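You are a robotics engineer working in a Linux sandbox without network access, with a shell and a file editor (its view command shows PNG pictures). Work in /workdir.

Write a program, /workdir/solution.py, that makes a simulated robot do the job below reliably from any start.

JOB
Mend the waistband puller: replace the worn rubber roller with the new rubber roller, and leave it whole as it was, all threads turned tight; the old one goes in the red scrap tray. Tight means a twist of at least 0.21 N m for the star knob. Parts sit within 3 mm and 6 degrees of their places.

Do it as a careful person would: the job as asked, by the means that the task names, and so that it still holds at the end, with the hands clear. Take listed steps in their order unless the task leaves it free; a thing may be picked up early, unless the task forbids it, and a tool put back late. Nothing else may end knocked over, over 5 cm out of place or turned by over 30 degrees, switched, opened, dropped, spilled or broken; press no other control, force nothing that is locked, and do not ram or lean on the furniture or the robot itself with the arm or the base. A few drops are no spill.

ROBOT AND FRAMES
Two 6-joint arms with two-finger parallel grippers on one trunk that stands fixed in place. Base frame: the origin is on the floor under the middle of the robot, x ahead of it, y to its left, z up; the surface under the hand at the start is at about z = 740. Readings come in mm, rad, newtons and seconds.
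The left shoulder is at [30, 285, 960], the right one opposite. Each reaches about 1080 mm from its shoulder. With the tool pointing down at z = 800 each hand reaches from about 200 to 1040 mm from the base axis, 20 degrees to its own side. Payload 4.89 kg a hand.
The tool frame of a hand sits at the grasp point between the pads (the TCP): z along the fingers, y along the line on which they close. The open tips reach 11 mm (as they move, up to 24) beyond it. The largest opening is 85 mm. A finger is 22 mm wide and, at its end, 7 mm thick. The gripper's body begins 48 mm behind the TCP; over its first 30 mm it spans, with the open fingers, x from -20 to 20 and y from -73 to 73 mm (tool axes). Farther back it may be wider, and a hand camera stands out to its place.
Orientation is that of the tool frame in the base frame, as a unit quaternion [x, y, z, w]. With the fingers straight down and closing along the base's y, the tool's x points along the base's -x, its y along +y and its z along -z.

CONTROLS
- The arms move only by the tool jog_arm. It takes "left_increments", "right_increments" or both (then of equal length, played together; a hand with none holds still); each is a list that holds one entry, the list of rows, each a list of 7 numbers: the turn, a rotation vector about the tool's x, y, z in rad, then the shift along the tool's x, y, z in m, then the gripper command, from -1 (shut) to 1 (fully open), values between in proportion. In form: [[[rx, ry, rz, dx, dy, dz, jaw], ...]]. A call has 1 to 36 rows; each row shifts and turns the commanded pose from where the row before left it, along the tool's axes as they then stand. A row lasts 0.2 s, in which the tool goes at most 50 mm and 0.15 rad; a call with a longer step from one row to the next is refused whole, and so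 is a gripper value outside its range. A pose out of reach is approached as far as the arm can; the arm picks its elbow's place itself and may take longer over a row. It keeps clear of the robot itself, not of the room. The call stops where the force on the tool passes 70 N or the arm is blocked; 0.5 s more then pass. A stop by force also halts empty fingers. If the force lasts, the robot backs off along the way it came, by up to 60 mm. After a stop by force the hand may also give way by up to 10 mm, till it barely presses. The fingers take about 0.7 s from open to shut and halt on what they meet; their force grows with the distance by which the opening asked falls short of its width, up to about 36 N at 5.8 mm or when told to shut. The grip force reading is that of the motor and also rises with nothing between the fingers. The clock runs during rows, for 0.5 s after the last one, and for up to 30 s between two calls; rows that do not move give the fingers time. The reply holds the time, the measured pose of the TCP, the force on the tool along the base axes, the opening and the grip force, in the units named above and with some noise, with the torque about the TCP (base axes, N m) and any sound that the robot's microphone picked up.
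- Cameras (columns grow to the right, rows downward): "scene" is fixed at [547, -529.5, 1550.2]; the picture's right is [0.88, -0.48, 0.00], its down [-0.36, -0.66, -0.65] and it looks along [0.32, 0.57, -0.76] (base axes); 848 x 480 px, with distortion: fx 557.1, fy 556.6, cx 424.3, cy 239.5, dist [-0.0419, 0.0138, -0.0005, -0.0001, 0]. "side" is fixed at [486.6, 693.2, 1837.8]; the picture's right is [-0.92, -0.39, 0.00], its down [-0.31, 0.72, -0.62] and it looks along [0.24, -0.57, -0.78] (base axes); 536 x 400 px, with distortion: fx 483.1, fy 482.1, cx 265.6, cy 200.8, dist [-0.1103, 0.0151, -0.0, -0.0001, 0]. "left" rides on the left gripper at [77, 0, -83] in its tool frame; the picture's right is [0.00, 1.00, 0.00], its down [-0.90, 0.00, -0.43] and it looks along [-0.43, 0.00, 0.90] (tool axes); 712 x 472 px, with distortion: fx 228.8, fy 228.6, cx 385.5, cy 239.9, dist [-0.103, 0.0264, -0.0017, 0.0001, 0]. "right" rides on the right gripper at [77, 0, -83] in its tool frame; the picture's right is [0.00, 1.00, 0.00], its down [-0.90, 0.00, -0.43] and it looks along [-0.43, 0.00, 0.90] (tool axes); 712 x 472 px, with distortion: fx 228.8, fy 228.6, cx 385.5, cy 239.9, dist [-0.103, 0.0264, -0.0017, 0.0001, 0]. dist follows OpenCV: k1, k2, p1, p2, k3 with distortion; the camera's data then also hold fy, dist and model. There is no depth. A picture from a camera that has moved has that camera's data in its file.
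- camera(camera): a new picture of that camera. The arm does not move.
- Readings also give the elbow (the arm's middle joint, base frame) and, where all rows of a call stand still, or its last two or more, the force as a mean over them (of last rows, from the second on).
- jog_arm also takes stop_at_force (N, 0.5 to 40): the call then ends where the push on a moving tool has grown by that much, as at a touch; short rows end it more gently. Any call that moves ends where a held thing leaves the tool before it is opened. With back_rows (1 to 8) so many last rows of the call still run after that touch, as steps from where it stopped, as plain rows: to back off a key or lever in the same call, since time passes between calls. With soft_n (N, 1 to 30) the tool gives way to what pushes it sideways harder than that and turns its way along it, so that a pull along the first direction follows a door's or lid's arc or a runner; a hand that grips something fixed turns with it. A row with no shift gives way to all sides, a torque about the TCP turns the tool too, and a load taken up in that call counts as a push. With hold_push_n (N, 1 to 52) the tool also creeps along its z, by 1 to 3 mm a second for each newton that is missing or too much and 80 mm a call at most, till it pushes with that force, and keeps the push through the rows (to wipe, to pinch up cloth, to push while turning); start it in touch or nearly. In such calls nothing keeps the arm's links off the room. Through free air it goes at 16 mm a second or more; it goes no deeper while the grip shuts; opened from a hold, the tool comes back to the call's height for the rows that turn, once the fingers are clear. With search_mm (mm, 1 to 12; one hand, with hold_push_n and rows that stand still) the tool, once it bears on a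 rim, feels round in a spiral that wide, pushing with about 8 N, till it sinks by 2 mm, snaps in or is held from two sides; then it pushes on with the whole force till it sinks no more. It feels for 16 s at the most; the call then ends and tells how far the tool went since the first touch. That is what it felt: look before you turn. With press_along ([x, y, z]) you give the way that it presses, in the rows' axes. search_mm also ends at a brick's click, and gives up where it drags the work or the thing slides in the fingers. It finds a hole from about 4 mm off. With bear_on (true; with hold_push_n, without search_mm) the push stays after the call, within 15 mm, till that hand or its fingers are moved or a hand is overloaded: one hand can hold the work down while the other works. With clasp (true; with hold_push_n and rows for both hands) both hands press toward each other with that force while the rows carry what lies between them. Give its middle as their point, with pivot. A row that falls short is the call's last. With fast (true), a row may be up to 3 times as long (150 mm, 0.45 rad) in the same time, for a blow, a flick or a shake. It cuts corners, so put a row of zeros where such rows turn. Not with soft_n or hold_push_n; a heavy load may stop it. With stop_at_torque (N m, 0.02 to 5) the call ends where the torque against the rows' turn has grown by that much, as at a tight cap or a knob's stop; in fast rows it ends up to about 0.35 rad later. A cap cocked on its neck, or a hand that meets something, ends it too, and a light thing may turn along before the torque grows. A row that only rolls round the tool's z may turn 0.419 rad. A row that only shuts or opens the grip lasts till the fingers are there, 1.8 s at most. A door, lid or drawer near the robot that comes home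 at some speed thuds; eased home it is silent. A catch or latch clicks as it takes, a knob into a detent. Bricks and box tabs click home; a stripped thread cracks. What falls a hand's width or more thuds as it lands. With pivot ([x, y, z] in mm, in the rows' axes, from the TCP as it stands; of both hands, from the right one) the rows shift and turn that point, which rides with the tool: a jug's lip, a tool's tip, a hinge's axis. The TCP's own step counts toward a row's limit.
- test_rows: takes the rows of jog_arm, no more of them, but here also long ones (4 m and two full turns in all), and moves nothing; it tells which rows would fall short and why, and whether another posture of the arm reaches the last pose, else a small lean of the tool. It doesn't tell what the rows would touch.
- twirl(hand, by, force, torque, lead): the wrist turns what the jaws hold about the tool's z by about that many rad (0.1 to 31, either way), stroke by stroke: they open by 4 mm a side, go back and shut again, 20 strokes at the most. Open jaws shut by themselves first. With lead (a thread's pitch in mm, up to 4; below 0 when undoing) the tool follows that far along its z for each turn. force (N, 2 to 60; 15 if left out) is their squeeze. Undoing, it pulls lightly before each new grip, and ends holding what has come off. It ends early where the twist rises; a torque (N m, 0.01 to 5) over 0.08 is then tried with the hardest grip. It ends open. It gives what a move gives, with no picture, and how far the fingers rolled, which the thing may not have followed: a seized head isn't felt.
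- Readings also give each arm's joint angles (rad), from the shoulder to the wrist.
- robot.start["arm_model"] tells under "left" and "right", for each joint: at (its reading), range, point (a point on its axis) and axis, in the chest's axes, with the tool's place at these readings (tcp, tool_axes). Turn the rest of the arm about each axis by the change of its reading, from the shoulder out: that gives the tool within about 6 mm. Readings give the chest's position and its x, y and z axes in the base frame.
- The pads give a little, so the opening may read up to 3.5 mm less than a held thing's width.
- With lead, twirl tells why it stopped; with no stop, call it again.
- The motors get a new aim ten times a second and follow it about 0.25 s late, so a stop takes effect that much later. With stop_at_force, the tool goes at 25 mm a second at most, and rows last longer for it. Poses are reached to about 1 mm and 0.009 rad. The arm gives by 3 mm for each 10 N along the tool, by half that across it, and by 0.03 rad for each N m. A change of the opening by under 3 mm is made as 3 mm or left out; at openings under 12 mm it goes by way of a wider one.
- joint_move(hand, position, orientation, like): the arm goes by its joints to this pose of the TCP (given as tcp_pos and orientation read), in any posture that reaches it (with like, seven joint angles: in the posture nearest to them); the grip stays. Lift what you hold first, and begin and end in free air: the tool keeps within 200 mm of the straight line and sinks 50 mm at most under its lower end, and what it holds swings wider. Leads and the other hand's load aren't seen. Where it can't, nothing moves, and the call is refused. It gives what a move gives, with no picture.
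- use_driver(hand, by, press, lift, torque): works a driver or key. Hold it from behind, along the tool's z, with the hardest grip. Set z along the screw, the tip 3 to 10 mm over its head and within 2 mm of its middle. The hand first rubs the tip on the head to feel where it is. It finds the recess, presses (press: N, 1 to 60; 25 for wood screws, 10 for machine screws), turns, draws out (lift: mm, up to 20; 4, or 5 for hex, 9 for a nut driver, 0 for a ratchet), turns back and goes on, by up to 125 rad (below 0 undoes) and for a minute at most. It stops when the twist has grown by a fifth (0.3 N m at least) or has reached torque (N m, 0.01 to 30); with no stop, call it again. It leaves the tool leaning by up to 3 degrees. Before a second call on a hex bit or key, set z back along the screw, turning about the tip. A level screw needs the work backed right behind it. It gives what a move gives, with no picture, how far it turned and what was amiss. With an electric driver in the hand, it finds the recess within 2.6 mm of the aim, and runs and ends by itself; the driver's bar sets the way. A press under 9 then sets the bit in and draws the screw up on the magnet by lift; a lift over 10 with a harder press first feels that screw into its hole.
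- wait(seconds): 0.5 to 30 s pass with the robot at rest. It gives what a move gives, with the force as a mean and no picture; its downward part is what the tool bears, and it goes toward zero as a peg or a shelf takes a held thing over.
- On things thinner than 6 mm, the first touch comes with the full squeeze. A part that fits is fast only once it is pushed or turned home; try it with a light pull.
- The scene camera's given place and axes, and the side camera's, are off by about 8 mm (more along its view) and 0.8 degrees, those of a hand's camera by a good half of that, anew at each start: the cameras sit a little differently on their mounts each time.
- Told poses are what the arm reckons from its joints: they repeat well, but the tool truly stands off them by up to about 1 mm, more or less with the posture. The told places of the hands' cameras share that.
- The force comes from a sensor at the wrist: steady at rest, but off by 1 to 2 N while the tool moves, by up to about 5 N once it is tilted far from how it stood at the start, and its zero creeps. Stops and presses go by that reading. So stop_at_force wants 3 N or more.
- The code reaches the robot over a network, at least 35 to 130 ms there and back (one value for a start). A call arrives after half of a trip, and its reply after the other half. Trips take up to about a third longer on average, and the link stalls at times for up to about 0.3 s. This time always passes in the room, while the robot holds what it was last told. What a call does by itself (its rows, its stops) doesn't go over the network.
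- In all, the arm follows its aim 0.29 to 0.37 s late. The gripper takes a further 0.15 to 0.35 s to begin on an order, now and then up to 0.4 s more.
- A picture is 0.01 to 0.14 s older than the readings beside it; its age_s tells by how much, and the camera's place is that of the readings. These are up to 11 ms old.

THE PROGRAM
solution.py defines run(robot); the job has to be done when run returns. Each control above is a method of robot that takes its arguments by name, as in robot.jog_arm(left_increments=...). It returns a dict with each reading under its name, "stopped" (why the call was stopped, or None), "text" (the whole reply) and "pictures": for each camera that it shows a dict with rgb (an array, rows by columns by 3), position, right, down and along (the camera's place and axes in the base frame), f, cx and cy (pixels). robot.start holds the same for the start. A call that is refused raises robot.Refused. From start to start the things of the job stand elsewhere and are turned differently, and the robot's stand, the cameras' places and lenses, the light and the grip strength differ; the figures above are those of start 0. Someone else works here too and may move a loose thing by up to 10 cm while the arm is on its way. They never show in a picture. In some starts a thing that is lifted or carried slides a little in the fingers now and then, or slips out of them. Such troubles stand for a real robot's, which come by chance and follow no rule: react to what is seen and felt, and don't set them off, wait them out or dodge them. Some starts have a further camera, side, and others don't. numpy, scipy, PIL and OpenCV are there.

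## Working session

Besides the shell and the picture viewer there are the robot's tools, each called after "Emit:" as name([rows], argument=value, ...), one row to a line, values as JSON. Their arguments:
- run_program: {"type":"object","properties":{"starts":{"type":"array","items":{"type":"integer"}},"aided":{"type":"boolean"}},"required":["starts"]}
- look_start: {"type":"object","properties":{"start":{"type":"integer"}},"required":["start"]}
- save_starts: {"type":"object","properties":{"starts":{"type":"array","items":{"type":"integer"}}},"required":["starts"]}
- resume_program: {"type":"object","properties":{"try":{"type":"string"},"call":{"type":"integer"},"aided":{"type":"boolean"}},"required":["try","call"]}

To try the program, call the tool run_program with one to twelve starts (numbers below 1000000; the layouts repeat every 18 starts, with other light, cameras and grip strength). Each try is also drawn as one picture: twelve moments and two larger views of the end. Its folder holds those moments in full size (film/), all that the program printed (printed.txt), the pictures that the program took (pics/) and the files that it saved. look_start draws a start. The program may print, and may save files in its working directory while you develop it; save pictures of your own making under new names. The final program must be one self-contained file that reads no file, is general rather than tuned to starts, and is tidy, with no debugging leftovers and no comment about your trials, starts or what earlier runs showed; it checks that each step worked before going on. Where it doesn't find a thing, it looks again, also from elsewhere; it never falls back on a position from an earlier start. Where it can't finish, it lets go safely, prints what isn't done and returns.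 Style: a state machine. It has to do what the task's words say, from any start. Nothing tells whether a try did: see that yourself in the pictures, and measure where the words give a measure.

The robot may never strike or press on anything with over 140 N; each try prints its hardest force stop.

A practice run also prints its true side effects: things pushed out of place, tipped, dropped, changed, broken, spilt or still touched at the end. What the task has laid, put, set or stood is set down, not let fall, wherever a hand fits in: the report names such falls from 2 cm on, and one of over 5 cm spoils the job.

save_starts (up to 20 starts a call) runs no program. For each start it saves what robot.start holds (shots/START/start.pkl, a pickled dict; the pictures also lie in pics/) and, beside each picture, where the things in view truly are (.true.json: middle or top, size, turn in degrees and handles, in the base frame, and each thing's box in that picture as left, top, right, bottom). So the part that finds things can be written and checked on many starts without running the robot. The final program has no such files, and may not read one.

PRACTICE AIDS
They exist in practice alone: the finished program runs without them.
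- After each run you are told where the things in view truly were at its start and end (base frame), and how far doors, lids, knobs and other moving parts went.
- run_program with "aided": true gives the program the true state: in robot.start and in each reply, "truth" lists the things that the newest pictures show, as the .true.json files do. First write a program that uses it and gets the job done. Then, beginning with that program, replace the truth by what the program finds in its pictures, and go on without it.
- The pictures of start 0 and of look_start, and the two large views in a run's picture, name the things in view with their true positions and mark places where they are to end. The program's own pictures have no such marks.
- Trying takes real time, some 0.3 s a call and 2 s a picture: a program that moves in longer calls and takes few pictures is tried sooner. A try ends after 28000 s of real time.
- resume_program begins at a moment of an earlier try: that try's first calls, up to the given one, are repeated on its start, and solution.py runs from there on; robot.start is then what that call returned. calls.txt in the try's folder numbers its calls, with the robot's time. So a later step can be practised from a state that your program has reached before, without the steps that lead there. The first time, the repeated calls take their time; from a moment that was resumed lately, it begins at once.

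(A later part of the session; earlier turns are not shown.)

View /workdir/v/a.png

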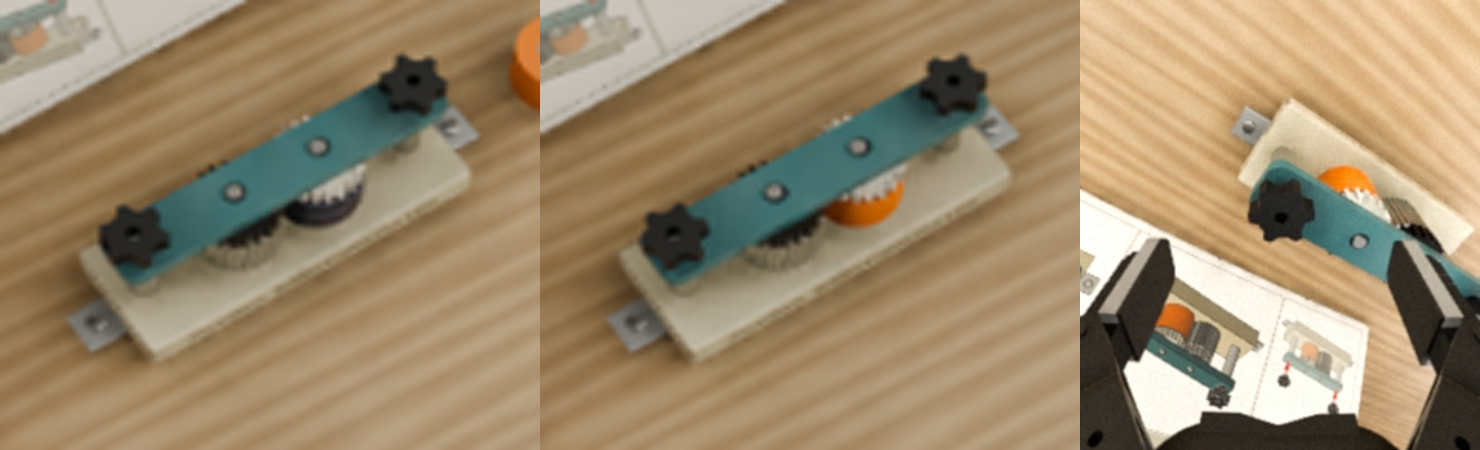

